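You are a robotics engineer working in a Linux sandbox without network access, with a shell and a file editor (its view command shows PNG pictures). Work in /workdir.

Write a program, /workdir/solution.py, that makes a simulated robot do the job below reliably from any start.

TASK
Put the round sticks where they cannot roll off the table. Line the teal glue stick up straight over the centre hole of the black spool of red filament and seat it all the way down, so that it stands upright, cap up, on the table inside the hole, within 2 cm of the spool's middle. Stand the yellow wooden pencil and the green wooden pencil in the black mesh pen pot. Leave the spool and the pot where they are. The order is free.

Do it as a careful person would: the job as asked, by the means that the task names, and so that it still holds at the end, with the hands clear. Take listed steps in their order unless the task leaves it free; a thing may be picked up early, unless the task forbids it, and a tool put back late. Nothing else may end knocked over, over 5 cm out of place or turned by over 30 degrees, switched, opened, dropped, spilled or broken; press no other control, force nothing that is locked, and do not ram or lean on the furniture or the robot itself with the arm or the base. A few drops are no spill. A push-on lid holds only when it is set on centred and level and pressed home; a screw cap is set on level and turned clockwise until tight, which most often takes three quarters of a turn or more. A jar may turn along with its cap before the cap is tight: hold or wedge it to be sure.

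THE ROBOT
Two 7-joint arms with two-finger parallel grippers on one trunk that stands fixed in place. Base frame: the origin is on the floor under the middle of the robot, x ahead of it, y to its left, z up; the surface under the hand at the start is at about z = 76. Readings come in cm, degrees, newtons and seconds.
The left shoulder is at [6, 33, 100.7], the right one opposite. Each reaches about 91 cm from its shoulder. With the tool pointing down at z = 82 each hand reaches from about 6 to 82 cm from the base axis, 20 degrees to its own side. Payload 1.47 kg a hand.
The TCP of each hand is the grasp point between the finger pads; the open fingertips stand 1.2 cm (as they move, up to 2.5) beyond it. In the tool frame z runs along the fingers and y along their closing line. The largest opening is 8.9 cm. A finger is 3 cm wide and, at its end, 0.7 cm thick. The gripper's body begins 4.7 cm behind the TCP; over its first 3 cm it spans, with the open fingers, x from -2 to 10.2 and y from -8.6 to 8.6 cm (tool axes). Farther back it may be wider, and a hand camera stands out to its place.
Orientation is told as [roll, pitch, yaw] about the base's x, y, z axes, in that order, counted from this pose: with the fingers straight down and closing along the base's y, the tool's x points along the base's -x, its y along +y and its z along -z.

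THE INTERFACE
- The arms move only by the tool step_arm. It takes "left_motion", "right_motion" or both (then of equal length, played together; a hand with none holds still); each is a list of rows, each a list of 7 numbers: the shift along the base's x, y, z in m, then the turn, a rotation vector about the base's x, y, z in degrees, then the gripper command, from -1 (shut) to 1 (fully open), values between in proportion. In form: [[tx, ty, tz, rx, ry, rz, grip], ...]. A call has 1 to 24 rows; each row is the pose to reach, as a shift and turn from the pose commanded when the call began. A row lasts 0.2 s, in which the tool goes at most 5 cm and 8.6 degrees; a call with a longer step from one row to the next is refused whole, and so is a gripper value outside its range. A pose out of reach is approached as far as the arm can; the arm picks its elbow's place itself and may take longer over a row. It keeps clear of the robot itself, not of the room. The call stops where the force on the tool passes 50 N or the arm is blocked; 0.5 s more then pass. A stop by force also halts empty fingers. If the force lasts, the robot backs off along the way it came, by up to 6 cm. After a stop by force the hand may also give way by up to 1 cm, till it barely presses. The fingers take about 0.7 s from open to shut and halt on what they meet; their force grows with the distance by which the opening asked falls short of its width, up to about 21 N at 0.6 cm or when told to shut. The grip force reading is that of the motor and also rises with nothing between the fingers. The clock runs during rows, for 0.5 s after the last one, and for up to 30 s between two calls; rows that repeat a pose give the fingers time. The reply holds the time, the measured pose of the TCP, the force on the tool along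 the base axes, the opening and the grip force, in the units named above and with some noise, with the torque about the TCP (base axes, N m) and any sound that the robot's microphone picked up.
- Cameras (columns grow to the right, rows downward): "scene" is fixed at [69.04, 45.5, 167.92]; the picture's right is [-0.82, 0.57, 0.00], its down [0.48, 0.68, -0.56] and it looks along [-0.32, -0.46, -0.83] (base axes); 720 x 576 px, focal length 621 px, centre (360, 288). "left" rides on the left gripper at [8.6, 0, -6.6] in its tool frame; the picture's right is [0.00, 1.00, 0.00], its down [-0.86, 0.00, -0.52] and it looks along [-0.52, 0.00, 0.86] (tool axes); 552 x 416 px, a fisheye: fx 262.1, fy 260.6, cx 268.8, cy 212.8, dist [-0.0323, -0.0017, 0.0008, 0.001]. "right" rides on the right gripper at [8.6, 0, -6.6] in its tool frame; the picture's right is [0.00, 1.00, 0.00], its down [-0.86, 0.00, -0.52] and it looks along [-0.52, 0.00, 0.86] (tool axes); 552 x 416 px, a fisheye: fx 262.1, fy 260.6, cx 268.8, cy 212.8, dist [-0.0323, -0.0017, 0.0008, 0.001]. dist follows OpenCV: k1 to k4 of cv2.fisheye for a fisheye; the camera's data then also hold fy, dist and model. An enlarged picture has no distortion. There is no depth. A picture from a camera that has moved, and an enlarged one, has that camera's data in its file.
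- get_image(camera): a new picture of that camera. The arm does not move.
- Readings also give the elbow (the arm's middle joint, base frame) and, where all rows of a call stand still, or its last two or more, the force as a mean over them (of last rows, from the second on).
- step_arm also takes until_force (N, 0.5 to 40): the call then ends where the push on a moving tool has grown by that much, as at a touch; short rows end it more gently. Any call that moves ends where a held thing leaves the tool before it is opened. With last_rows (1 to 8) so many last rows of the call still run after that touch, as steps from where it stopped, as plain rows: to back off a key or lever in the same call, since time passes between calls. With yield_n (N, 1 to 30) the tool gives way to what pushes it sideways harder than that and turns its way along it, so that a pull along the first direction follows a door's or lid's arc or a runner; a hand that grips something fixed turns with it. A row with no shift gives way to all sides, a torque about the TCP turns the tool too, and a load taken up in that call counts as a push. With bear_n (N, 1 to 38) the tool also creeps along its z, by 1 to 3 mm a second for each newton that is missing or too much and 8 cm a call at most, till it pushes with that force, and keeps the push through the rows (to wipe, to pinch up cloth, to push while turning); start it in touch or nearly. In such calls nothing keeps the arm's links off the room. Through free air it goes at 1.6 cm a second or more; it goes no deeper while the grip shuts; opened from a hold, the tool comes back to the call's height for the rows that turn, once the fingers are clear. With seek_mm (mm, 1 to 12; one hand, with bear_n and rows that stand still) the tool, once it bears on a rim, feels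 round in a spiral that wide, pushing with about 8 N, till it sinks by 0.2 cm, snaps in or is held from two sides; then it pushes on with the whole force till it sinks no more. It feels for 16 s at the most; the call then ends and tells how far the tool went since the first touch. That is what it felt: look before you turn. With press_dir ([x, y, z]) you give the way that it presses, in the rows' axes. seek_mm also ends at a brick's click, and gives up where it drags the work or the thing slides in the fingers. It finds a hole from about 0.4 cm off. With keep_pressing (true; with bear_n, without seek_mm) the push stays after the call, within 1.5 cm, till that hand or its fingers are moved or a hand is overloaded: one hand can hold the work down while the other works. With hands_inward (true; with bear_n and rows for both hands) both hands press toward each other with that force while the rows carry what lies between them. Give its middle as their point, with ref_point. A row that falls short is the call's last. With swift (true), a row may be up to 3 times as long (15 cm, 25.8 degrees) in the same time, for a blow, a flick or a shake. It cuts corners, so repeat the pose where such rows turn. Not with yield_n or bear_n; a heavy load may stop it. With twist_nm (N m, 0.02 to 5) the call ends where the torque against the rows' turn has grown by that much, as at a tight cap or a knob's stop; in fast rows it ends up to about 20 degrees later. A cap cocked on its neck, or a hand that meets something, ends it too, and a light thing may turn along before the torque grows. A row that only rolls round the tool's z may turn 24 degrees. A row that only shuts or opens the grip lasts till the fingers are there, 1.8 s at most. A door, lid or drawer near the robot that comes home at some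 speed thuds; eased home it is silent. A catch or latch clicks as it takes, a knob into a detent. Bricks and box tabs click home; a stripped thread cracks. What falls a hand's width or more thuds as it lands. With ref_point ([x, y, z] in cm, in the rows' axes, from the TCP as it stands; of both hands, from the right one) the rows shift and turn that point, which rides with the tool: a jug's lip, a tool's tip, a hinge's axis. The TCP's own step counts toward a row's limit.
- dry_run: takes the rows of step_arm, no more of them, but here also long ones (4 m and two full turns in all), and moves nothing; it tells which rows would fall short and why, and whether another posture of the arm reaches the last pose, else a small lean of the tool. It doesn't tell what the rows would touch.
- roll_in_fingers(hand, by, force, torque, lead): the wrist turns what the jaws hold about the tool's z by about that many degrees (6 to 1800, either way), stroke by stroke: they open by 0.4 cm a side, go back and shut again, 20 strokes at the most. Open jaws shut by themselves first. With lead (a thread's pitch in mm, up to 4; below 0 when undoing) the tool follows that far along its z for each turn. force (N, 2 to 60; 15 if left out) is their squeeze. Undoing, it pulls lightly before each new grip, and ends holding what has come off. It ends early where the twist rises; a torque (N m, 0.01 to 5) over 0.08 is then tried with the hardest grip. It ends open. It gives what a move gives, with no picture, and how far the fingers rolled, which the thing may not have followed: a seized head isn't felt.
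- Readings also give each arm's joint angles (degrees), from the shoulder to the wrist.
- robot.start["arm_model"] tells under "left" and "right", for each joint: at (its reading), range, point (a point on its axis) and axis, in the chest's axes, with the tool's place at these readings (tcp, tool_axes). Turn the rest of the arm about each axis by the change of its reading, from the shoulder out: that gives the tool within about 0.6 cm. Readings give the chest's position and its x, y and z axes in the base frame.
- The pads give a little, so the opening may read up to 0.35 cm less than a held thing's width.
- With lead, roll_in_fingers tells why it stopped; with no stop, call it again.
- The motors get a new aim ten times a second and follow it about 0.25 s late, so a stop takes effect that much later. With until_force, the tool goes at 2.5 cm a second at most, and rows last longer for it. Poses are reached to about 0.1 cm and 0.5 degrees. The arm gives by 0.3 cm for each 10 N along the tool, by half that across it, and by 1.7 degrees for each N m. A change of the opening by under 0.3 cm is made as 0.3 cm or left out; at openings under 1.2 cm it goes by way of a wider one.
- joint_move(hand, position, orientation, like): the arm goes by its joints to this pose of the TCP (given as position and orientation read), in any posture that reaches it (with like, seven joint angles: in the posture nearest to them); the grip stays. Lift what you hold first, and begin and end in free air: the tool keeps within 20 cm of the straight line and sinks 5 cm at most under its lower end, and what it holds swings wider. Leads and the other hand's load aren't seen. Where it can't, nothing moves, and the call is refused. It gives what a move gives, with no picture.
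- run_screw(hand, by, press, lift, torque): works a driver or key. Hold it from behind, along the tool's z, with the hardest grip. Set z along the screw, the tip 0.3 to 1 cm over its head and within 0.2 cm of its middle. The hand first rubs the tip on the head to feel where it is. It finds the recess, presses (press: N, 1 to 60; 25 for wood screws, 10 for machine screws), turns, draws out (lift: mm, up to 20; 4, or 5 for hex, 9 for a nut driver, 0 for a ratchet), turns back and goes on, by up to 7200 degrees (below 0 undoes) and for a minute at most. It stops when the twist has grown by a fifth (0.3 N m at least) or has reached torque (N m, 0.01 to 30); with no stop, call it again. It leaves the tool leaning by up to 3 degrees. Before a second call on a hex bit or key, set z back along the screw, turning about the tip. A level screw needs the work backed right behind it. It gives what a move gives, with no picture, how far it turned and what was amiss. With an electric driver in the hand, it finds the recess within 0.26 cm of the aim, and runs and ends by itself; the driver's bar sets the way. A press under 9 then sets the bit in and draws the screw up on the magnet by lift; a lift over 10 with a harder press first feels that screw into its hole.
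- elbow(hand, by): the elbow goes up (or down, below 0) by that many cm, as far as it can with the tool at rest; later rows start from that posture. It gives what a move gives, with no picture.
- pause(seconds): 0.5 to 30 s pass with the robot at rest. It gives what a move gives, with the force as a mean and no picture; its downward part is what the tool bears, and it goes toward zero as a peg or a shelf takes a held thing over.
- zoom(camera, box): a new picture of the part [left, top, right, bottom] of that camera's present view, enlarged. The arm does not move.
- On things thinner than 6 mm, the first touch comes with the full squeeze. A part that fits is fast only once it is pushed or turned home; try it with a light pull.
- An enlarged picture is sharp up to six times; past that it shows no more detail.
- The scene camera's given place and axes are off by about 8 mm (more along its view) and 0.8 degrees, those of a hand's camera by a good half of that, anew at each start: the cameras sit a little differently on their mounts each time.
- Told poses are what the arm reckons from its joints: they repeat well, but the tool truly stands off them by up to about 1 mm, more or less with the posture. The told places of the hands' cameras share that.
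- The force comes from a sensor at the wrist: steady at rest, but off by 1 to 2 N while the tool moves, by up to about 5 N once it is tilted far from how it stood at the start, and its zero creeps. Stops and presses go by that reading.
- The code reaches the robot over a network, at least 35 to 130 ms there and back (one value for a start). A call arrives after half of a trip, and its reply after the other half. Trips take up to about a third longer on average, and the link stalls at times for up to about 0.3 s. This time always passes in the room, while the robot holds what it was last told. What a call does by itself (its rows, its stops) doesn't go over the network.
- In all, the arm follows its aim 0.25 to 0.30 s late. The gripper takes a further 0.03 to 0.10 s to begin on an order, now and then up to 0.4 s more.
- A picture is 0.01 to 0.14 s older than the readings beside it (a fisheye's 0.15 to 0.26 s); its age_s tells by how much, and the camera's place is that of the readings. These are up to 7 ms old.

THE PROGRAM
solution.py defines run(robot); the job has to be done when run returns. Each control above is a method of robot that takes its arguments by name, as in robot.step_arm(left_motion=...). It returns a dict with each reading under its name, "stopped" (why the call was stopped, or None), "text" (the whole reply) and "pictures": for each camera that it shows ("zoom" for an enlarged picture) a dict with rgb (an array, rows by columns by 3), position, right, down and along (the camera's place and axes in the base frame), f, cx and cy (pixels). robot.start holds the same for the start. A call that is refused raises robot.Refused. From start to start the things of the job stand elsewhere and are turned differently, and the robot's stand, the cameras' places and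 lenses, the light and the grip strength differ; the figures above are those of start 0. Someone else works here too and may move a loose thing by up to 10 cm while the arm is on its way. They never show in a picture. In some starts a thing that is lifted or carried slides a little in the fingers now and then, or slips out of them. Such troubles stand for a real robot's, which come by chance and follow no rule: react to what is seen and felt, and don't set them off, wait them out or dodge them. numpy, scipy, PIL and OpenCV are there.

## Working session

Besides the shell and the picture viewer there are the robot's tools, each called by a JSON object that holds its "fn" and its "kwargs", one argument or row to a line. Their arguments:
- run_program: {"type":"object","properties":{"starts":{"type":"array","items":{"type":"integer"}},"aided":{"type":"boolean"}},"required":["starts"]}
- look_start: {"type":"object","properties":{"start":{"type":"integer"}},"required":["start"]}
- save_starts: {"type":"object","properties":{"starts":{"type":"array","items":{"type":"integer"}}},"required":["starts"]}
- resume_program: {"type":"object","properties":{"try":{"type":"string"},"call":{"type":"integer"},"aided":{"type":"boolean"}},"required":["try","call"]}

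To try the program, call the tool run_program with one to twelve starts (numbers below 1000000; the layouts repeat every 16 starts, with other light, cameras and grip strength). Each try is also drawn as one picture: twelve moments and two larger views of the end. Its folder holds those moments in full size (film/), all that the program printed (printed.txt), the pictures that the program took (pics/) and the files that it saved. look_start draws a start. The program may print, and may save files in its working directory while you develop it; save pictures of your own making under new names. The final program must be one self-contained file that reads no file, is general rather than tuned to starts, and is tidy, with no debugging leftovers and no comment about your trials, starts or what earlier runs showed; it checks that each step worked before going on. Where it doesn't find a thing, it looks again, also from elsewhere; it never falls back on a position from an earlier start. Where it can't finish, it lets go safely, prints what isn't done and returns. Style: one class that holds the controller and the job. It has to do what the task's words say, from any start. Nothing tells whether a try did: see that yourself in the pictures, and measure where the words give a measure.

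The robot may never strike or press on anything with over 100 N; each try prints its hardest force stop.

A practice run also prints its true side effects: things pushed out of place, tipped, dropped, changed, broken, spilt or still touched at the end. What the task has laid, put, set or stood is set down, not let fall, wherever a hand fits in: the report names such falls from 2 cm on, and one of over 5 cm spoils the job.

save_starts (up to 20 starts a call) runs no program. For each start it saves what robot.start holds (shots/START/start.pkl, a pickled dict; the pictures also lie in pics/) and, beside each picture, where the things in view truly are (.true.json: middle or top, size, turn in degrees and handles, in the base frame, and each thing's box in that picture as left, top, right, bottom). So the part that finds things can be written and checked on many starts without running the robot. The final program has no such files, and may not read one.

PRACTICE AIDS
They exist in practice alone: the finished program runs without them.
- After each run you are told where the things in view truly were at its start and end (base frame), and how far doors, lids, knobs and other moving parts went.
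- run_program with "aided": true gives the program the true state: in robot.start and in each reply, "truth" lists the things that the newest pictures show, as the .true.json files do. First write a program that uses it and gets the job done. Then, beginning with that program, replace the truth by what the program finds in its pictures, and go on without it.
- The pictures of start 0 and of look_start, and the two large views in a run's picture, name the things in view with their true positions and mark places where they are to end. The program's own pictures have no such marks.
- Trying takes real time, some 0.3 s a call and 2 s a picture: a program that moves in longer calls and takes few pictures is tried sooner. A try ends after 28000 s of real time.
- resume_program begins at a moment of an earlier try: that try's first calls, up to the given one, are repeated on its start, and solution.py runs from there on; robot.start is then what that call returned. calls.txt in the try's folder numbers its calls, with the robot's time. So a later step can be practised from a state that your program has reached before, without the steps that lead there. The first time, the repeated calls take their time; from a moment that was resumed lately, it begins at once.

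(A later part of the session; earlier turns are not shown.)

```bash
cd /workdir/dev; for k in 0 1 3 4 5 6 7 8 10 11; do echo "== $k"; grep -h "RESULT\|STOP\|ASIDE\|Traceback" ../runs/027_start$k/log.txt | cut -c1-210; done
```

```text
== 0
[32 138] RESULT True [55.4 18.6 77.2 -0.8 -0.6  0. ] ['ok']
[40 178] GRIP glue stick right [  62.7   -1.3   78.4    0.     0.  -123.6] hold 4.85 gap 3.5 cost 6.0 ASIDE
[60 223] RESULT False [62.7 -1.3 77.2 -0.6 -0.8  0. ] ['ok', 'no hand has room and reach to take it', 'no hand has room and reach to take it', 'no hand has room and reach to take it', 'no hand has room and reac
== 1
[24 100] STOP stopped in row 16 (left hand): the held thing left the tool; the comma [[56.99, 30.91, 90.61], [0.1, 0.0, 83.7], 0.0]
[44 161] RESULT True [49.5 53.8 80.9  0.   0.  -1. ] ['e commanded pose is now the measured one', 'ok']
[68 252] RESULT True [53.8 25.9 77.2 -0.6  0.8  0. ] ['ok']
[98 412] GRIP glue stick left [54.8 47.3 78.4  0.   0.  53.5] hold 4.85 gap 3.5 cost -1.1 ASIDE
[106 436] GRIP glue stick left [ 54.7  47.4  78.4   0.    0.  232.8] hold 4.85 gap 3.5 cost 0.1 ASIDE
[114 477] GRIP glue stick left [53.5 45.6 78.4  0.   0.  54.1] hold 6.789999999999999 gap 3.5 cost 2.2 ASIDE
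[120 498] STOP stopped in row 11 (left hand): the held thing left the tool; the comma [[44.4, 43.49, 81.83], [0.0, 0.0, 54.1], 0.0]
[138 568] RESULT True [55.5 47.  77.2 -0.4 -0.9  0. ] ['it is not where it was seen before', 'e fingers cannot get far enough round it', 'e fingers cannot get far enough round it', 'e fingers cannot get far eno
[156 642] STOP stopped in row 6 (left hand): the held thing left the tool; the comman [[43.88, 43.69, 83.36], [0.0, -6.7, -59.6], 0.0]
[174 730] RESULT True [42.5 47.  77.2  0.8 -0.6  0. ] ['e commanded pose is now the measured one', 'ok']
== 3
[34 137] RESULT True [48.5 26.2 77.2 -1.   0.2  0. ] ['ok']
[60 244] RESULT True [45.1  7.2 77.2  0.3 -0.9  0. ] ['ok']
[86 350] RESULT True [56.5 25.1 77.2  0.6 -0.8  0. ] ['ok']
[112 433] RESULT True [63.6 21.6 80.9  0.   0.  -1. ] ['ok']
== 4
[38 159] RESULT False None []
== 5
[32 139] RESULT True [47.8 21.2 77.2 -0.8 -0.5  0. ] ['ok']
[64 303] RESULT True [ 41.6 -11.   77.2   0.4   0.9   0. ] ['it is not where it was seen before', 'ok']
[88 407] RESULT True [51.5 19.4 77.2  0.8 -0.6  0. ] ['ok']
[112 486] RESULT True [64.8  3.5 80.9  0.   0.  -1. ] ['ok']
== 6
[18 81] GRIP glue stick left [ 60.9  19.3  78.3   0.    0.  163.5] hold 8.73 gap 4.6 cost 6.5 ASIDE
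[42 179] RESULT True [64.6 18.2 77.2 -1.   0.3  0. ] ['ok', 'ok']
[68 272] RESULT True [46.7 21.6 80.9  0.   0.  -1. ] ['ok']
[76 316] GRIP glue stick left [ 56.1  16.7  78.3   0.    0.  108.1] hold 4.85 gap 4.6 cost 0.6 ASIDE
[100 414] RESULT True [56.1 16.7 77.2 -0.3  1.   0. ] ['ok', 'ok']
[126 524] RESULT True [52.  11.5 77.2 -0.9 -0.5  0. ] ['ok']
== 7
[32 137] RESULT True [45.7 21.4 77.2  0.4  0.9  0. ] ['ok']
[50 214] STOP stopped in row 4 (left hand): the held thing left the tool; the comman [[51.89, 22.85, 85.77], [0.1, -7.6, -134.0], 0.0]
[68 298] RESULT True [48.5 21.4 77.2 -0.5 -0.8  0. ] ['e commanded pose is now the measured one', 'ok']
[92 392] RESULT True [46.3 24.2 77.2  0.3  0.9  0. ] ['ok']
[118 506] RESULT True [44.5 41.4 77.2  0.2 -1.   0. ] ['ok']
== 8
[16 74] GRIP glue stick left [ 53.6   4.8  78.3   0.    0.  245.6] hold 4.85 gap 4.6 cost 3.6 ASIDE
[40 185] RESULT True [53.6  4.8 77.2  0.4  0.9  0. ] ['ok', 'ok']
[64 296] RESULT True [46.7 33.8 77.2  1.  -0.3  0. ] ['ok']
[88 400] RESULT True [52.9 39.3 77.2  0.3 -0.9  0. ] ['ok']
[114 502] RESULT False None []
== 10
[24 103] STOP stopped in row 3 (left hand): the held thing left the tool; the comman [[55.15, 43.08, 86.23], [0.1, -19.6, -162.3], 0.0]
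[42 181] RESULT True [52.9 42.5 77.2 -1.  -0.3  0. ] ['e hand has no room or reach at the spool', 'ok']
[50 237] GRIP glue stick left [ 68.1  21.2  78.4   0.    0.  177.9] hold 4.85 gap 3.5 cost 3.1 ASIDE
[66 314] STOP stopped in row 6 (left hand): the held thing left the tool; the comman [[47.9, 25.96, 85.98], [-0.3, -9.7, -179.4], 0.0]
[84 391] RESULT True [68.1 21.2 77.2 -1.   0.   0. ] ['ok', 'e commanded pose is now the measured one', 'ok']
[110 500] RESULT False None []
== 11
[16 69] GRIP glue stick left [53.   8.  78.3  0.   0.  15.3] hold 4.85 gap 4.6 cost 2.3 ASIDE
[40 168] RESULT True [53.   8.  77.2 -1.  -0.3  0. ] ['ok', 'ok']
[70 305] RESULT True [47.4 41.9 77.2 -0.9 -0.4  0. ] ['it is not where it was seen before', 'ok']
[94 393] RESULT True [44.  30.  77.2  0.9  0.4  0. ] ['ok']
[118 483] RESULT True [47.4 29.5 77.2 -1.   0.2  0. ] ['ok']
```

```bash
cd /workdir/dev; sed -n '/RESULT True/,$p' ../runs/027_start0/log.txt | cut -c1-200 | sed -n 12,42p; for k in 4 8 10; do echo == $k; tac ../runs/027_start$k/log.txt | sed '/TEST drop/q' | tac | cut -c1-170 | head -4; done
```

```text
[46 199]  touch z78.47 goal 77.83 F [0.0, -0.1, 0.6] J [49, 52, -29, 77, 27, 58, -43]
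[46 200]  shut 2.5
[46 200] SETDOWN [  45.    -9.    79.2    0.     0.  -123.6]
[46 208]  touch z78.53 goal 76.00 F [0.1, -0.1, 0.4] J [68, 19, -36, 130, 20, 35, -39]
[48 223]   obs spo= .53/.32 | pot[56.9 -23.1] r53 .15/.54 e[-0.41 0.11] | glu[44.9 -8.8 77.2 0. ] r50 .96/.81 e[-0.08 0.19 0.02] dz2.4/3.5 | yel= .84/.29 | gre[54.9 -40.5 76.4 0. ] r52 .26/.52 e[a0.57
[48 223] TROUBLE glue stick no hand has room and reach to take it
[50 223]   obs spo= .51/.33 | pot[56.9 -23.1] r53 .11/.53 e[-0.43 0.11] | glu[44.9 -8.7 77.2 0. ] r50 .94/.82 e[-0.06 0.26 0.02] dz2.4/3.5 | yel= .86/.29 | gre[54.9 -40.5 76.4 0. ] r52 .21/.52 e[a0.58
[50 223] TROUBLE glue stick no hand has room and reach to take it
[52 223]   obs spo= .51/.33 | pot[56.9 -23.1] r53 .10/.54 e[-0.45 0.1 ] | glu[44.9 -8.7 77.2 0. ] r50 .93/.82 e[-0.05 0.26 0.02] dz2.4/3.5 | yel= .85/.30 | gre[54.9 -40.5 76.4 0. ] r52 .21/.52 e[a0.58
[52 223] TROUBLE glue stick no hand has room and reach to take it
[54 223]   obs spo= .51/.32 | pot[56.9 -23.1] r53 .10/.53 e[-0.43 0.1 ] | glu[45. -8.7 77.2 0. ] r50 .95/.79 e[-0.05 0.27 0.02] dz2.4/3.5 | yel= .85/.29 | gre[54.9 -40.5 76.4 0. ] r52 .21/.52 e[a0.56 
[54 223] TROUBLE glue stick no hand has room and reach to take it
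[56 223]   obs spo= .51/.33 | pot[56.9 -23.1] r53 .10/.53 e[-0.43 0.09] | glu[44.9 -8.7 77.2 0. ] r50 .95/.81 e[-0.06 0.27 0.02] dz2.4/3.5 | yel= .86/.29 | gre[54.9 -40.5 76.4 0. ] r52 .20/.51 e[a0.59
[56 223] TROUBLE glue stick no hand has room and reach to take it
[58 223]   obs spo= .51/.31 | pot[56.8 -23.1] r53 .10/.53 e[-0.45 0.11] | glu[44.9 -8.7 77.2 0. ] r50 .94/.80 e[-0.07 0.27 0.02] dz2.4/3.5 | yel= .86/.31 | gre[54.9 -40.5 76.4 0. ] r52 .22/.50 e[a0.58
[58 223] TROUBLE glue stick no hand has room and reach to take it
[60 223]   obs spo= .51/.32 | pot[56.9 -23.1] r53 .10/.53 e[-0.43 0.09] | glu[45. -8.7 77.2 0. ] r50 .95/.80 e[-0.05 0.27 0.02] dz2.4/3.5 | yel= .85/.29 | gre[54.9 -40.5 76.4 0. ] r52 .21/.52 e[a0.58 
[60 223] RESULT False [62.7 -1.3 77.2 -0.6 -0.8  0. ] ['ok', 'no hand has room and reach to take it', 'no hand has room and reach to take it', 'no hand has room and reach to take it', 'no hand has roo
[60 223] END [False, False, False] 55.095202783
== 4
[18 83] TEST drop [ 44.   26.3  84.6 -12.3 -14.3  89.1]
[18 84] SOUND ['heard: thud']
[20 94]   obs spo= .60/.31 | pot= .54/.38 | glu UNSEEN | yel= .83/.79 | gre UNSEEN
[20 94] LOOK [44.65 27.08 81.79]
== 8
[94 425] TEST drop [53.5 24.1 85.5 20.3 -4.3 60.1]
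[94 430] SOUND ['heard: thud']
[96 435]   obs spo= .64/.47 | pot= .38/.14 | glu UNSEEN | yel= .84/.84 | gre= .56/.82
[96 435] LOOK [52.48 24.97 81.76]
== 10
[90 422] TEST drop [ 39.6  19.8  85.6 -12.4  13.1 126.9]
[90 425] SOUND ['heard: thud']
[92 435]   obs spo= .64/.41 | pot= .12/.51 | glu UNSEEN | yel= .82/.73 | gre[54.6 -37.2 76.4 0. ] r51 .45/.86 e[a-0.46 l0.06 z-0.02 y-0.2]
[92 435] LOOK [40.85 19.7  81.75]
```

```bash
cd /workdir/dev; ls; wc -l main.py; cat build.sh; sed -n 1,420p main.py
```

```text
base.py
build.sh
dbg.py
e_tmp.py
edit.py
force.py
force2.py
force3.py
geo.py
main.py
main_v1.py
main_v2.py
main_v3.py
main_v4.py
main_v5.py
mont.py
pf.py
phantom.py
proto.py
rp.py
summ.py
t1.py
t_cal.py
t_cal2.py
t_col.py
t_dim.py
t_dir.py
t_dirset.py
t_fh.py
t_fing.py
t_fp.py
t_mv.py
t_obs.py
t_per.py
t_plan.py
t_route.py
t_slip.py
t_tp.py
v_tmp.py
1137 main.py
#!/bin/bash
cd /workdir/dev
if [ "$1" = final ]; then cp main.py ../solution.py; else cat main.py dbg.py $1 > ../solution.py; fi
python3 -m py_compile ../solution.py && rm -rf ../__pycache__
"""Seats the glue stick in the filament spool and stands both pencils in the pen pot.

Lengths are in cm and angles in degrees, in the base frame unless a name says "tool".
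A pose is [x, y, z, roll, pitch, yaw] of a TCP; its yaw is not wrapped, so that it also tells
which way round the wrist gets there. A stick is [x, y, z of its middle, unit axis], the axis
pointing from the end that is to be on top to its foot.
"""
import contextlib
import itertools

import cv2
import numpy as np
from scipy.spatial.transform import Rotation

TABLE = 76.0
AREA = np.array([[28.0, -64.0], [84.0, 64.0]])      # where things are looked for
FREE_STRIP = 45.0                                   # x of the strip between the table's edge and its clutter
FAR = 70.0                                          # x beyond which tall things may be in the hand's way
SIDE = {"left": 1, "right": -1}
OTHER = {"left": "right", "right": "left"}
SHOULDER = {hand: np.array([6.0, 33.0 * side, 100.7]) for hand, side in SIDE.items()}
REST = {hand: np.array([35.0, 30.0 * side, 112.0, -22.0 * side, 0.0, 8.0 * side])
        for hand, side in SIDE.items()}
REST_JOINTS = [50.0, -53.0, -36.0, 128.0, -10.0, 87.0, -148.0]      # of either arm
CAMERA_ON_TOOL = np.array([8.62, 0.0, -6.61])
WIDE_OPEN = 8.89
UP = np.array([0.0, 0.0, 1.0])

HOLDERS = {
    "spool": {"radius": 7.0, "bore": 2.6, "floor": TABLE, "top": TABLE + 4.4},
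    "pot": {"radius": 4.0, "bore": 3.7, "floor": TABLE + 0.4, "top": TABLE + 9.8},
}
# paint: colour, from and to along the axis. body: from and to of a pale part; band: a painted ring on it.
# farthest: x beyond which it is unlikely. holds: distances of the grip from the top end.
# gaps: openings on the way to the grip. leans: slants at which it is put in. most_lean, most_off: the slant,
# and the distance from the holder's axis, up to which it counts as standing in it.
PENCIL = {"length": 17.2, "radius": 0.38, "holder": "pot", "farthest": 72.0, "holds": (3.8, 2.6, 1.6),
          "gaps": (3.0, 1.8), "leans": (15, 21), "most_lean": 45, "most_off": 4.4}
STICKS = {
    "glue stick": {"length": 9.7, "radius": 1.22, "holder": "spool", "farthest": 79.0, "holds": (2.9, 2.0),
                   "gaps": (6.0, 4.6, 3.5), "leans": (0,), "most_lean": 12, "most_off": 1.8,
                   "paint": ("teal", -4.7, -0.95), "body": (0.0, 4.4), "band": 3.3},
    "yellow pencil": {**PENCIL, "paint": ("yellow", -6.7, 6.7)},
    "green pencil": {**PENCIL, "paint": ("green", -6.7, 6.7)},
}
THINGS = [*HOLDERS, *STICKS]
LEVELS = np.array([TABLE] + [holder["top"] for holder in HOLDERS.values()])     # what a stick may lie on
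SEEN = 0.3                                          # least match that counts as a sighting
SURE = 0.37                                         # least match for a sighting at a new place
NEAR = 45.0                                         # range at which a camera is good to 1 cm
PERCHED = 0.05                                      # handicap of a pose that lies on top of a holder
FREE = 0.1                                          # handicap of a pose that rests on nothing known
STAGES = (12.0, 6.0, 2.0)                           # heights over a grip from which the hand aims
LOOKOUTS = [np.array([x, y, TABLE]) for x, y in ((48, 5), (45, 35), (45, -30), (66, -15), (66, 20),
                                                 (50, -55), (50, 58))]
TOUCH = 3.0                                         # force (N) that ends a guarded move
ATTEMPTS = 7                                        # for each stick


class StickTidier:
    """Controls both arms and does the job: one hand works while the other one watches."""

    def __init__(self, robot):
        self.robot = robot
        self.state = robot.start
        self.random = np.random.default_rng(0)
        self.grip = {hand: 1.0 for hand in SIDE}
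        self.yaw = {hand: 0.0 for hand in SIDE}
        self.mount_error = {hand: np.zeros(6) for hand in SIDE}
        self.places = {}                # where each thing was last seen
        self.ranges = {}                # and from how far
        self.clutter = np.zeros((0, 3))
        self.failed_poses = []
        self.load = None                # name, place in the tool frame and first grip pose of what is held

    # ------------------------------------------------------------------ geometry

    @staticmethod
    def unit(vectors):
        return vectors / np.maximum(np.linalg.norm(vectors, axis=-1, keepdims=True), 1e-9)

    @staticmethod
    def heading(degrees):
        """Level unit vectors with these bearings."""
        angle = np.radians(degrees)
        return np.stack([np.cos(angle), np.sin(angle), 0.0 * angle], -1)

    @staticmethod
    def bearing(vector):
        return np.degrees(np.arctan2(vector[..., 1], vector[..., 0]))

    @staticmethod
    def tool_axes(pose):
        """The tool's axes as columns, for one pose or several."""
        return Rotation.from_euler("xyz", pose[..., 3:], degrees=True).as_matrix() * [-1.0, 1.0, -1.0]

    @staticmethod
    def finger_reach(gap):
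        """How far the fingertips stand beyond the TCP; they swing forward on 5.5 cm links."""
        return np.sqrt(5.5 ** 2 - (gap / 2 - 0.9) ** 2) - 3.0

    def ring(self, count):
        return self.heading(np.arange(count) * 360.0 / count)

    @staticmethod
    def table_grid(step, height):
        x, y = np.meshgrid(*(np.arange(low, high, step) for low, high in AREA.T), indexing="ij")
        return np.stack([x, y, np.full_like(x, height)], -1)

    def climb(self, score, start, spread, rounds=6, count=120):
        """Improves start by a shrinking random search along the rows of spread."""
        best = start
        for shrink in 0.6 ** np.arange(rounds):
            trials = best + shrink * self.random.standard_normal((count, len(spread))) @ spread
            trials[0] = best
            scores = score(trials)
            elite = trials[np.argsort(scores)[-count // 15:]]
            choice = np.array([elite.mean(0), elite[-1]])
            middle, top = score(choice)
            best = choice[0] if middle > top - 0.01 else choice[1]
        return best

    # ------------------------------------------------------------------ cameras

    def make_view(self, hand, picture):
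        """A hand camera's picture with its corrected place and its colour maps."""
        axes = np.array([picture["right"], picture["down"], picture["along"]], float)
        shift, turn = np.split(self.mount_error[hand], 2)
        view = {"origin": picture["position"] + shift @ axes,
                "axes": Rotation.from_rotvec(turn, degrees=True).as_matrix() @ axes,
                "focal": np.array([picture["f"], picture["fy"]]),
                "centre": np.array([picture["cx"], picture["cy"]]) - 0.5,
                "lens": np.r_[picture["dist"][::-1], 1.0],
                "rgb": cv2.GaussianBlur(picture["rgb"].astype(np.float32), (0, 0), 0.6)}
        seen = self.sample(view, "rgb", self.table_grid(1.0, TABLE)[8:36]).reshape(-1, 3)
        seen = seen[seen.min(1) > 80]
        table = np.median(seen, 0) if len(seen) > 50 else np.full(3, 200.0)
        red, green, blue = np.moveaxis(view["rgb"] / table.astype(np.float32), -1, 0)
        bright = np.maximum(np.maximum(red, green), blue)
        scale = bright + 0.15
        yellow = np.minimum(red, green) - blue - 2.0 * np.maximum(0.8 * red - green, 0)
        teal = np.minimum(green, blue) - red - 0.7 * np.abs(green - blue)
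        view["yellow"] = np.clip((yellow / scale - 0.06) / 0.22, 0, 1)
        view["green"] = np.clip(((green - np.maximum(red, blue)) / scale - 0.03) / 0.15, 0, 1)
        view["teal"] = np.clip((teal / scale - 0.06) / 0.15, 0, 1)
        view["painted"] = np.max([view["yellow"], view["green"], view["teal"]], 0)
        view["light"] = np.log((red + green + blue) / 3 + 0.05)
        view["edge"] = np.clip(np.hypot(*np.gradient(view["light"])) / 0.04 - 0.25, 0, 1)
        view["dark"] = np.clip((0.7 - bright) / 0.2, 0, 1) * (bright > 0.03)
        tint = (bright - np.minimum(np.minimum(red, green), blue)) / scale
        view["bare"] = cv2.blur(((tint < 0.055) & (bright > 0.5)).astype(np.float32), (7, 7))
        return view

    @staticmethod
    def project(view, points):
        local = (points - view["origin"]) @ view["axes"].T
        off_axis = np.maximum(np.hypot(local[..., 0], local[..., 1]), 1e-6)
        angle = np.minimum(np.arctan2(off_axis, local[..., 2]), 1.5)
        stretch = angle * np.polyval(view["lens"], angle * angle) / off_axis
        return local[..., :2] * stretch[..., None] * view["focal"] + view["centre"]

    def sample(self, view, layer, points):
        """The values of one of a view's maps where these points appear; 0 outside the picture."""
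        pixels = self.project(view, points).astype(np.float32).reshape(len(points), -1, 2)
        values = cv2.remap(view[layer], pixels, None, cv2.INTER_LINEAR)
        return values.reshape(points.shape[:-1] + view[layer].shape[2:])

    @staticmethod
    def raise_to(view, point, heights):
        """The points at these heights that appear where the given one does."""
        ray = point - view["origin"]
        return view["origin"] + ray * ((heights - view["origin"][2]) / ray[2])[:, None]

    def picture(self, hand):
        return self.robot.get_image(camera=hand)["pictures"][hand]

    def look(self):
        return [self.make_view(hand, self.picture(hand)) for hand in SIDE]

    def sample_remounted(self, view, layer, points, errors):
        """What sample would give if the camera were shifted and turned by each of these errors."""
        local = (points - view["origin"]) @ view["axes"].T - errors[:, None, :3]
        turns = Rotation.from_rotvec(errors[:, 3:], degrees=True).as_matrix()
        return self.sample({**view, "origin": 0.0, "axes": np.eye(3)}, layer, local @ turns.transpose(0, 2, 1))

    def fit_mount(self, hand, pictures, pose):
        """How a camera sits on its mount. Its open fingers must appear where they are, and the pictures,
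        taken from one spot with the hand turned differently, must agree on the table."""
        views = [self.make_view(hand, picture) for picture in pictures]
        for view in views:
            detail = cv2.GaussianBlur(view["light"], (0, 0), 1.0) - cv2.GaussianBlur(view["light"], (0, 0), 4.0)
            view["detail"] = np.tanh(detail / 0.1)
            view["texture"] = cv2.GaussianBlur(np.abs(view["detail"]), (0, 0), 7.0)
        grey = np.max([picture["rgb"].mean(2) for picture in pictures], 0).astype(np.float32)
        views[-1]["grey"] = cv2.GaussianBlur(np.sqrt(np.minimum(grey, 200) / 200), (0, 0), 0.7)

        inner, tip = WIDE_OPEN / 2 + 0.12, self.finger_reach(WIDE_OPEN)
        edges = [([1.5, inner + 0.7, -0.5], [1.5, inner + 0.7, tip - 0.1], [0, 1, 0]),
                 ([1.5, inner + 0.65, tip], [1.5, inner + 0.2, tip], [0, 0, 1]),
                 ([1.2, inner, tip], [-1.2, inner, tip], [0, -1, 0]),
                 ([-1.5, inner, tip - 0.4], [-1.5, inner, -1.8], [0, -1, 0])]
        pairs = np.array([point + side * np.array(outward) for start, end, outward in edges
                          for point in np.linspace(start, end, 6) for side in (0.07, -0.07)])
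        pairs = pose[:3] + np.r_[pairs, pairs * [1, -1, 1]] @ self.tool_axes(pose).T
        table = self.table_grid(0.5, TABLE + 1)[16:].reshape(-1, 3)
        texture = np.median([self.sample(view, "texture", table) for view in views], 0)
        table = self.random.choice(table, 3000, replace=False, p=texture / texture.sum())

        def fingers(errors):
            grey = self.sample_remounted(views[-1], "grey", pairs, errors)
            return 10 * np.mean((grey[:, ::2] - grey[:, 1::2]) * (grey[:, 1::2] < 0.75), 1)

        def agreement(errors):
            details = [self.sample_remounted(view, "detail", table, errors) for view in views]
            return -30 * sum(np.mean(np.minimum(np.abs(one - other), 0.7), 1)
                             for one, other in itertools.combinations(details, 2))

        steps = np.arange(-1.2, 1.21, 0.12)
        grid = np.array(list(itertools.product(steps, steps, 1.4 * steps, [0], [0], [0])))
        shifts = np.diag([0.08, 0.08, 0.15, 0, 0, 0])[:3]
        fingertips = (pairs.mean(0) - views[-1]["origin"]) @ views[-1]["axes"].T
        turns = np.c_[np.cross(np.radians(np.eye(3)), fingertips), np.eye(3)]
        error = self.climb(fingers, grid[np.argmax(fingers(grid))], shifts)
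        error = self.climb(agreement, error, 0.7 * turns, count=200)
        return self.climb(fingers, error, shifts, count=200)

    # ------------------------------------------------------------------ finding things

    def refine(self, score, views, guesses, spread, settle=np.asarray):
        """Takes the best of the guesses and improves it, trusting the nearer camera more."""
        start = guesses[np.argmax(score(settle(guesses), None))]
        weights = [1 / np.linalg.norm(start[:3] - view["origin"]) for view in views]
        return settle(self.climb(lambda trials: score(settle(trials), weights), start, spread)[None])

    def holder_match(self, view, name, centres, slack=0.0):
        """How well the outline of the spool or the pot, standing at each centre, fits a view."""
        radius, top = HOLDERS[name]["radius"], HOLDERS[name]["top"] - TABLE
        ring = self.ring(32)
        facing = ((view["origin"] - centres) @ ring.T > radius)[..., None]

        def light(distance, height):
            return self.sample(view, "light", centres[:, None] + distance * ring + height * UP)

        def outline(height):
            level = np.where(facing, 0.1, height)
            return np.mean([np.clip(light(radius + width, level) - light(radius - width, level), -0.3, 1)
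                            for width in (0.15 + slack, 0.4 + slack)], (0, 2))

        if name == "spool":
            face = self.sample(view, "dark", centres[:, None] + np.r_[3.6 * ring, 5.8 * ring] + top * UP)
            return outline(top) * face.mean(1)
        face = self.sample(view, "dark", centres[:, None] + np.r_[1.2 * ring[::4], 3.0 * ring[::2]] + 0.4 * UP)
        wire = np.min([light(radius - 0.13 + shift, top - 0.1) for shift in {-slack, 0, slack}], 0)
        beside = (light(radius + 0.35 + slack, top - 0.1) + light(radius - 0.6 - slack, top - 0.1)) / 2
        rim = np.clip((beside - wire) / 0.5, -0.3, 1).mean(1)
        return np.sqrt(np.maximum(outline(0.7), 0) * np.maximum(rim, 0)) * face.mean(1)

    def find_holder(self, name, views):
        """The best fitting place for the middle of the foot of the spool or the pot, if any."""
        grid = self.table_grid(0.5, TABLE).reshape(-1, 3)
        for other in HOLDERS.keys() & self.places.keys():
            apart = np.linalg.norm(grid - self.places[other], axis=1)
            grid = grid[apart < 14 if other == name else apart > 10]
        spots = self.ring(8) * 0.65 * HOLDERS[name]["radius"]
        spots[:, 2] = HOLDERS[name]["top"] - TABLE if name == "spool" else 0.4
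        dark = np.max([self.sample(view, "dark", grid[:, None] + spots).mean(1) for view in views], 0)
        if not np.any(dark > 0.6):
            return None

        def score(centres, weights):
            slack = 0.25 if weights is None else 0.0
            return np.average([self.holder_match(view, name, centres, slack) for view in views], 0, weights)

        return self.refine(score, views, grid[dark > 0.6], 0.3 * np.eye(3)[:2])[0]

    def stick_match(self, view, name, sticks):
        """How well each stick fits a view: its colour on it, and none beside it or past its ends.
        Another colour may lie along it only where it stands, as two pencils do in the pot."""
        spec = STICKS[name]
        radius, (colour, start, end) = spec["radius"], spec["paint"]
        middle, axis = sticks[:, None, :3], sticks[:, None, 3:]
        points = middle + axis * np.linspace(start, end, 2 * int((end - start) / 3) + 7)[:, None]
        rays = points - view["origin"]
        margin = 0.12 + 1.5 * np.linalg.norm(rays, axis=-1, keepdims=True) / view["focal"][0]
        rays = self.unit(rays)
        across, slope = self.unit(np.cross(axis, rays)), np.sum(rays * axis, -1, keepdims=True)
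        near_side = points + 0.7 * radius * np.cross(axis, across) * (slope < 0)
        on = np.mean([self.sample(view, colour, near_side + share * radius * across) for share in (-0.7, 0, 0.7)], 0)
        flanks = np.stack([points + sign * (radius + margin) * across for sign in (-1, 1)], 1)
        any_paint = self.sample(view, "painted", flanks).max(1) * (np.abs(sticks[:, 5:]) < 0.7)
        beside = np.maximum(self.sample(view, colour, flanks).max(1), np.minimum(any_paint, on))
        ends = np.s_[:, [0, -1]]
        outward = np.cross(rays, across)[ends] * np.array([[-1], [1]])
        edge = points[ends] + outward * radius * np.stack([np.abs(slope[:, 0]), slope[:, -1]], 1)
        inside, outside = (self.sample(view, colour, edge + sign * outward * margin[ends]) for sign in (-1, 1))
        match = 0.8 * (on - beside)[:, 1:-1].mean(1) + 0.2 * (inside - outside).mean(1)
        return match * self.body_match(view, name, sticks) if "body" in spec else match

    def body_match(self, view, name, sticks):
        """A factor for how well the glue stick's pale body shows: by its edges, and by the band round its foot."""
        spec, middle, axis = STICKS[name], sticks[:, None, :3], sticks[:, None, 3:]
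        across = spec["radius"] * self.unit(np.cross(axis, middle - view["origin"]))
        points = middle + axis * np.linspace(*spec["body"], 6)[:, None]
        edges = self.sample(view, "edge", np.concatenate([points - across, points + across], 1)).mean(1)
        points = middle + axis * (spec["band"] + np.array([-0.9, -0.35, 0, 0.35, 0.9]))[:, None]
        arcs = np.array([self.sample(view, spec["paint"][0], points + np.sin(angle) * across
                                     + np.cos(angle) * np.cross(axis, across)) for angle in (-0.7, 0, 0.7)])
        return 0.7 + 0.3 * edges + 0.4 * np.mean(arcs[..., 1:4].max(2) - arcs[..., ::4].mean(2), 0)

    def plausibility(self, name, sticks):
        """A bonus for poses near the last known one; a penalty for those out of reach or inside something."""
        spec, points = STICKS[name], self.spine(name, sticks, 9)
        bonus = -np.maximum(TABLE - 0.3 - points[..., 2].min(1), 0)
        bonus -= 0.1 * np.maximum(sticks[:, 0] - spec["farthest"], 0)
        for other in HOLDERS.keys() & self.places.keys():
            holder = HOLDERS[other]
            off_centre = np.linalg.norm((points - self.places[other])[..., :2], axis=-1)
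            hollow = (off_centre < holder["bore"] - spec["radius"] + 0.8) & (np.abs(sticks[:, 5:]) > 0.7)
            bonus -= 0.3 * np.any((points[..., 2] < holder["top"] - 0.5) & (off_centre < holder["radius"] - 0.5)
                                  & ~hollow, 1)
        if name in self.places:
            bonus += 0.15 * np.exp(-(self.shift(name, self.places[name], sticks) / 3) ** 2)
        return bonus

    def patches(self, view, name):
        """The largest patches of a stick's colour, as the two ends of each in the table's plane."""
        step, grid = 0.25, self.table_grid(0.25, TABLE)
        colour = self.sample(view, STICKS[name]["paint"][0], grid)
        if STICKS[name]["holder"] == "pot":
            colour = cv2.morphologyEx(colour, cv2.MORPH_TOPHAT, np.ones((int(2.75 / step),) * 2, np.uint8))
        count, labels = cv2.connectedComponents(cv2.dilate((colour > 0.35).astype(np.uint8), np.ones((3, 3))))
        mass = np.bincount(labels.ravel(), (colour * (colour > 0.35)).ravel(), count)
        found = []
        for label in np.argsort(-mass)[:5]:
            if mass[label] * step ** 2 > 0.6:
                points = grid[(labels == label) & (colour > 0.35)]
                centre = points.mean(0)
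                along = np.linalg.svd(points - centre, full_matrices=False)[2][0]
                found.append(centre + np.outer(np.percentile((points - centre) @ along, [1, 99]), along))
        return found

    def pencil_guesses(self, name, views):
        """Sets of (possible poses, ways they may be adjusted, handicap): lying, perched, and anyhow."""
        spec = STICKS[name]
        half, heights = spec["paint"][2], TABLE + spec["radius"] + np.arange(0, 16, 0.7)
        lying, perched, loose = [], [], []
        for view in views:
            for ends in self.patches(view, name):
                first, second = (self.raise_to(view, end, LEVELS + spec["radius"]) for end in ends)
                axis = self.unit(second[0] - first[0])
                for middle, kind in zip((first + second) / 2, (lying, perched, perched)):
                    kind += [np.r_[middle + shift * axis, axis] for shift in np.arange(-5, 5.1, 0.5)]
                first, second = (self.raise_to(view, end, heights) for end in ends)
                first, second = np.repeat(first, len(heights), 0), np.tile(second, (len(heights), 1))
                fits = np.abs(np.linalg.norm(second - first, axis=1) - 1.5 * half) < 0.65 * half
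                first, second = first[fits], second[fits]
                axis = self.unit(second - first)
                loose += [*np.c_[first + half * axis, axis], *np.c_[second - half * axis, axis]]
        level = [0.25, 0.25, 0, 0.025, 0.025, 0]
        return [(lying, level, 0.0), (perched, level, PERCHED), (loose, [0.3] * 3 + [0.04] * 3, FREE)]

    def glue_guesses(self, name, views):
        """Sets of (possible poses, ways they may be adjusted, handicap): upright, lying, perched, and anyhow."""
        spec = STICKS[name]
        cap = np.mean(spec["paint"][1:])
        level = self.ring(36)
        slanted = np.concatenate([[-UP]] + [level[::3] * np.cos(dip) - UP * np.sin(dip) for dip in (0, 0.5, 1.15)])
        kinds = [([-UP], [TABLE + spec["length"] / 2 - cap], [0.3, 0.3, 0, 0, 0, 0], 0.0),
                 (level, LEVELS[:1] + spec["radius"], [0.3, 0.3, 0, 0.08, 0.08, 0], 0.02),
                 (level, LEVELS[1:] + spec["radius"], [0.3, 0.3, 0, 0.08, 0.08, 0], PERCHED),
                 (slanted, TABLE + np.arange(2.0, 13.0, 0.8), [0.3] * 3 + [0.08] * 3, FREE)]
        spots = [(view, ends.mean(0)) for view in views for ends in self.patches(view, name)]
        return [([np.r_[centre + (shift - cap) * axis, axis] for view, spot in spots
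                  for centre in self.raise_to(view, spot, np.array(heights)) for axis in axes
                  for shift in (np.arange(-1.2, 2.5, 0.6) if axes is level else [0])],
                 spread, handicap) for axes, heights, spread, handicap in kinds]

    def on_top(self, name, sticks):
        """Which of these level sticks are borne by the spool's face or the pot's rim."""
        return np.any([(np.abs(sticks[:, 2] - STICKS[name]["radius"] - holder["top"]) < 0.1)
                       & (np.linalg.norm((sticks[:, :3] - self.places.get(other, np.inf))[:, :2], axis=1)
                          < holder["radius"] + 0.5) for other, holder in HOLDERS.items()], 0)

    def straightened(self, sticks):
        return np.c_[sticks[:, :3], self.unit(sticks[:, 3:])]

    def leaning(self, name, sticks):
        """The nearest poses in which sticks stand on their holder's floor and lean on its rim."""
        spec = STICKS[name]
        holder, centre = HOLDERS[spec["holder"]], self.places[spec["holder"]]
        inner, ends = holder["bore"] - spec["radius"], []
        for height, least in ((holder["floor"], 0.5 * inner), (holder["top"], inner - 0.3)):
            offsets = (sticks[:, :3] + sticks[:, 3:] * (height - sticks[:, 2:3]) / sticks[:, 5:] - centre) * [1, 1, 0]
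            radii = np.clip(np.linalg.norm(offsets, axis=1, keepdims=True), least, inner + 0.2)
            ends.append(centre + self.unit(offsets) * radii + (height - TABLE) * UP)
        axes = self.unit(ends[0] - ends[1])
        rise = spec["radius"] * np.linalg.norm(axes[:, :2], axis=1, keepdims=True) * UP
        return np.c_[ends[0] + rise - axes * spec["length"] / 2, axes]

    def leaning_guesses(self, name):
        spec = STICKS[name]
        holder, centre = HOLDERS[spec["holder"]], self.places[spec["holder"]]
        circle = centre + (holder["bore"] - spec["radius"]) * self.ring(36)
        feet = np.repeat(circle + (holder["floor"] - TABLE) * UP, len(circle), 0)
        axes = self.unit(feet - np.tile(circle + (holder["top"] - TABLE) * UP, (len(circle), 1)))
        return np.c_[feet - spec["length"] / 2 * axes, axes][axes[:, 2] > -0.96]

    def find_stick(self, name, views):
        """The best fitting pose of a stick, if any fits well: on the table, on or in a holder, as it was
        last seen, or anyhow. The last kind has to show in both views and to be near the last known place."""
        def score(sticks, weights):
            matches = [self.stick_match(view, name, sticks) for view in views]
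            return np.average(matches, 0, weights) + self.plausibility(name, sticks)

        guess = self.pencil_guesses if "pencil" in name else self.glue_guesses
        kinds = [(*kind, self.straightened) for kind in guess(name, views)]
        if STICKS[name]["holder"] in self.places:
            kinds.append((self.leaning_guesses(name), [0.2, 0.2, 0, 0.03, 0.03, 0],
                          -0.08 if "pencil" in name and self.in_place(name) else 0.04,
                          lambda sticks: self.leaning(name, sticks)))
```

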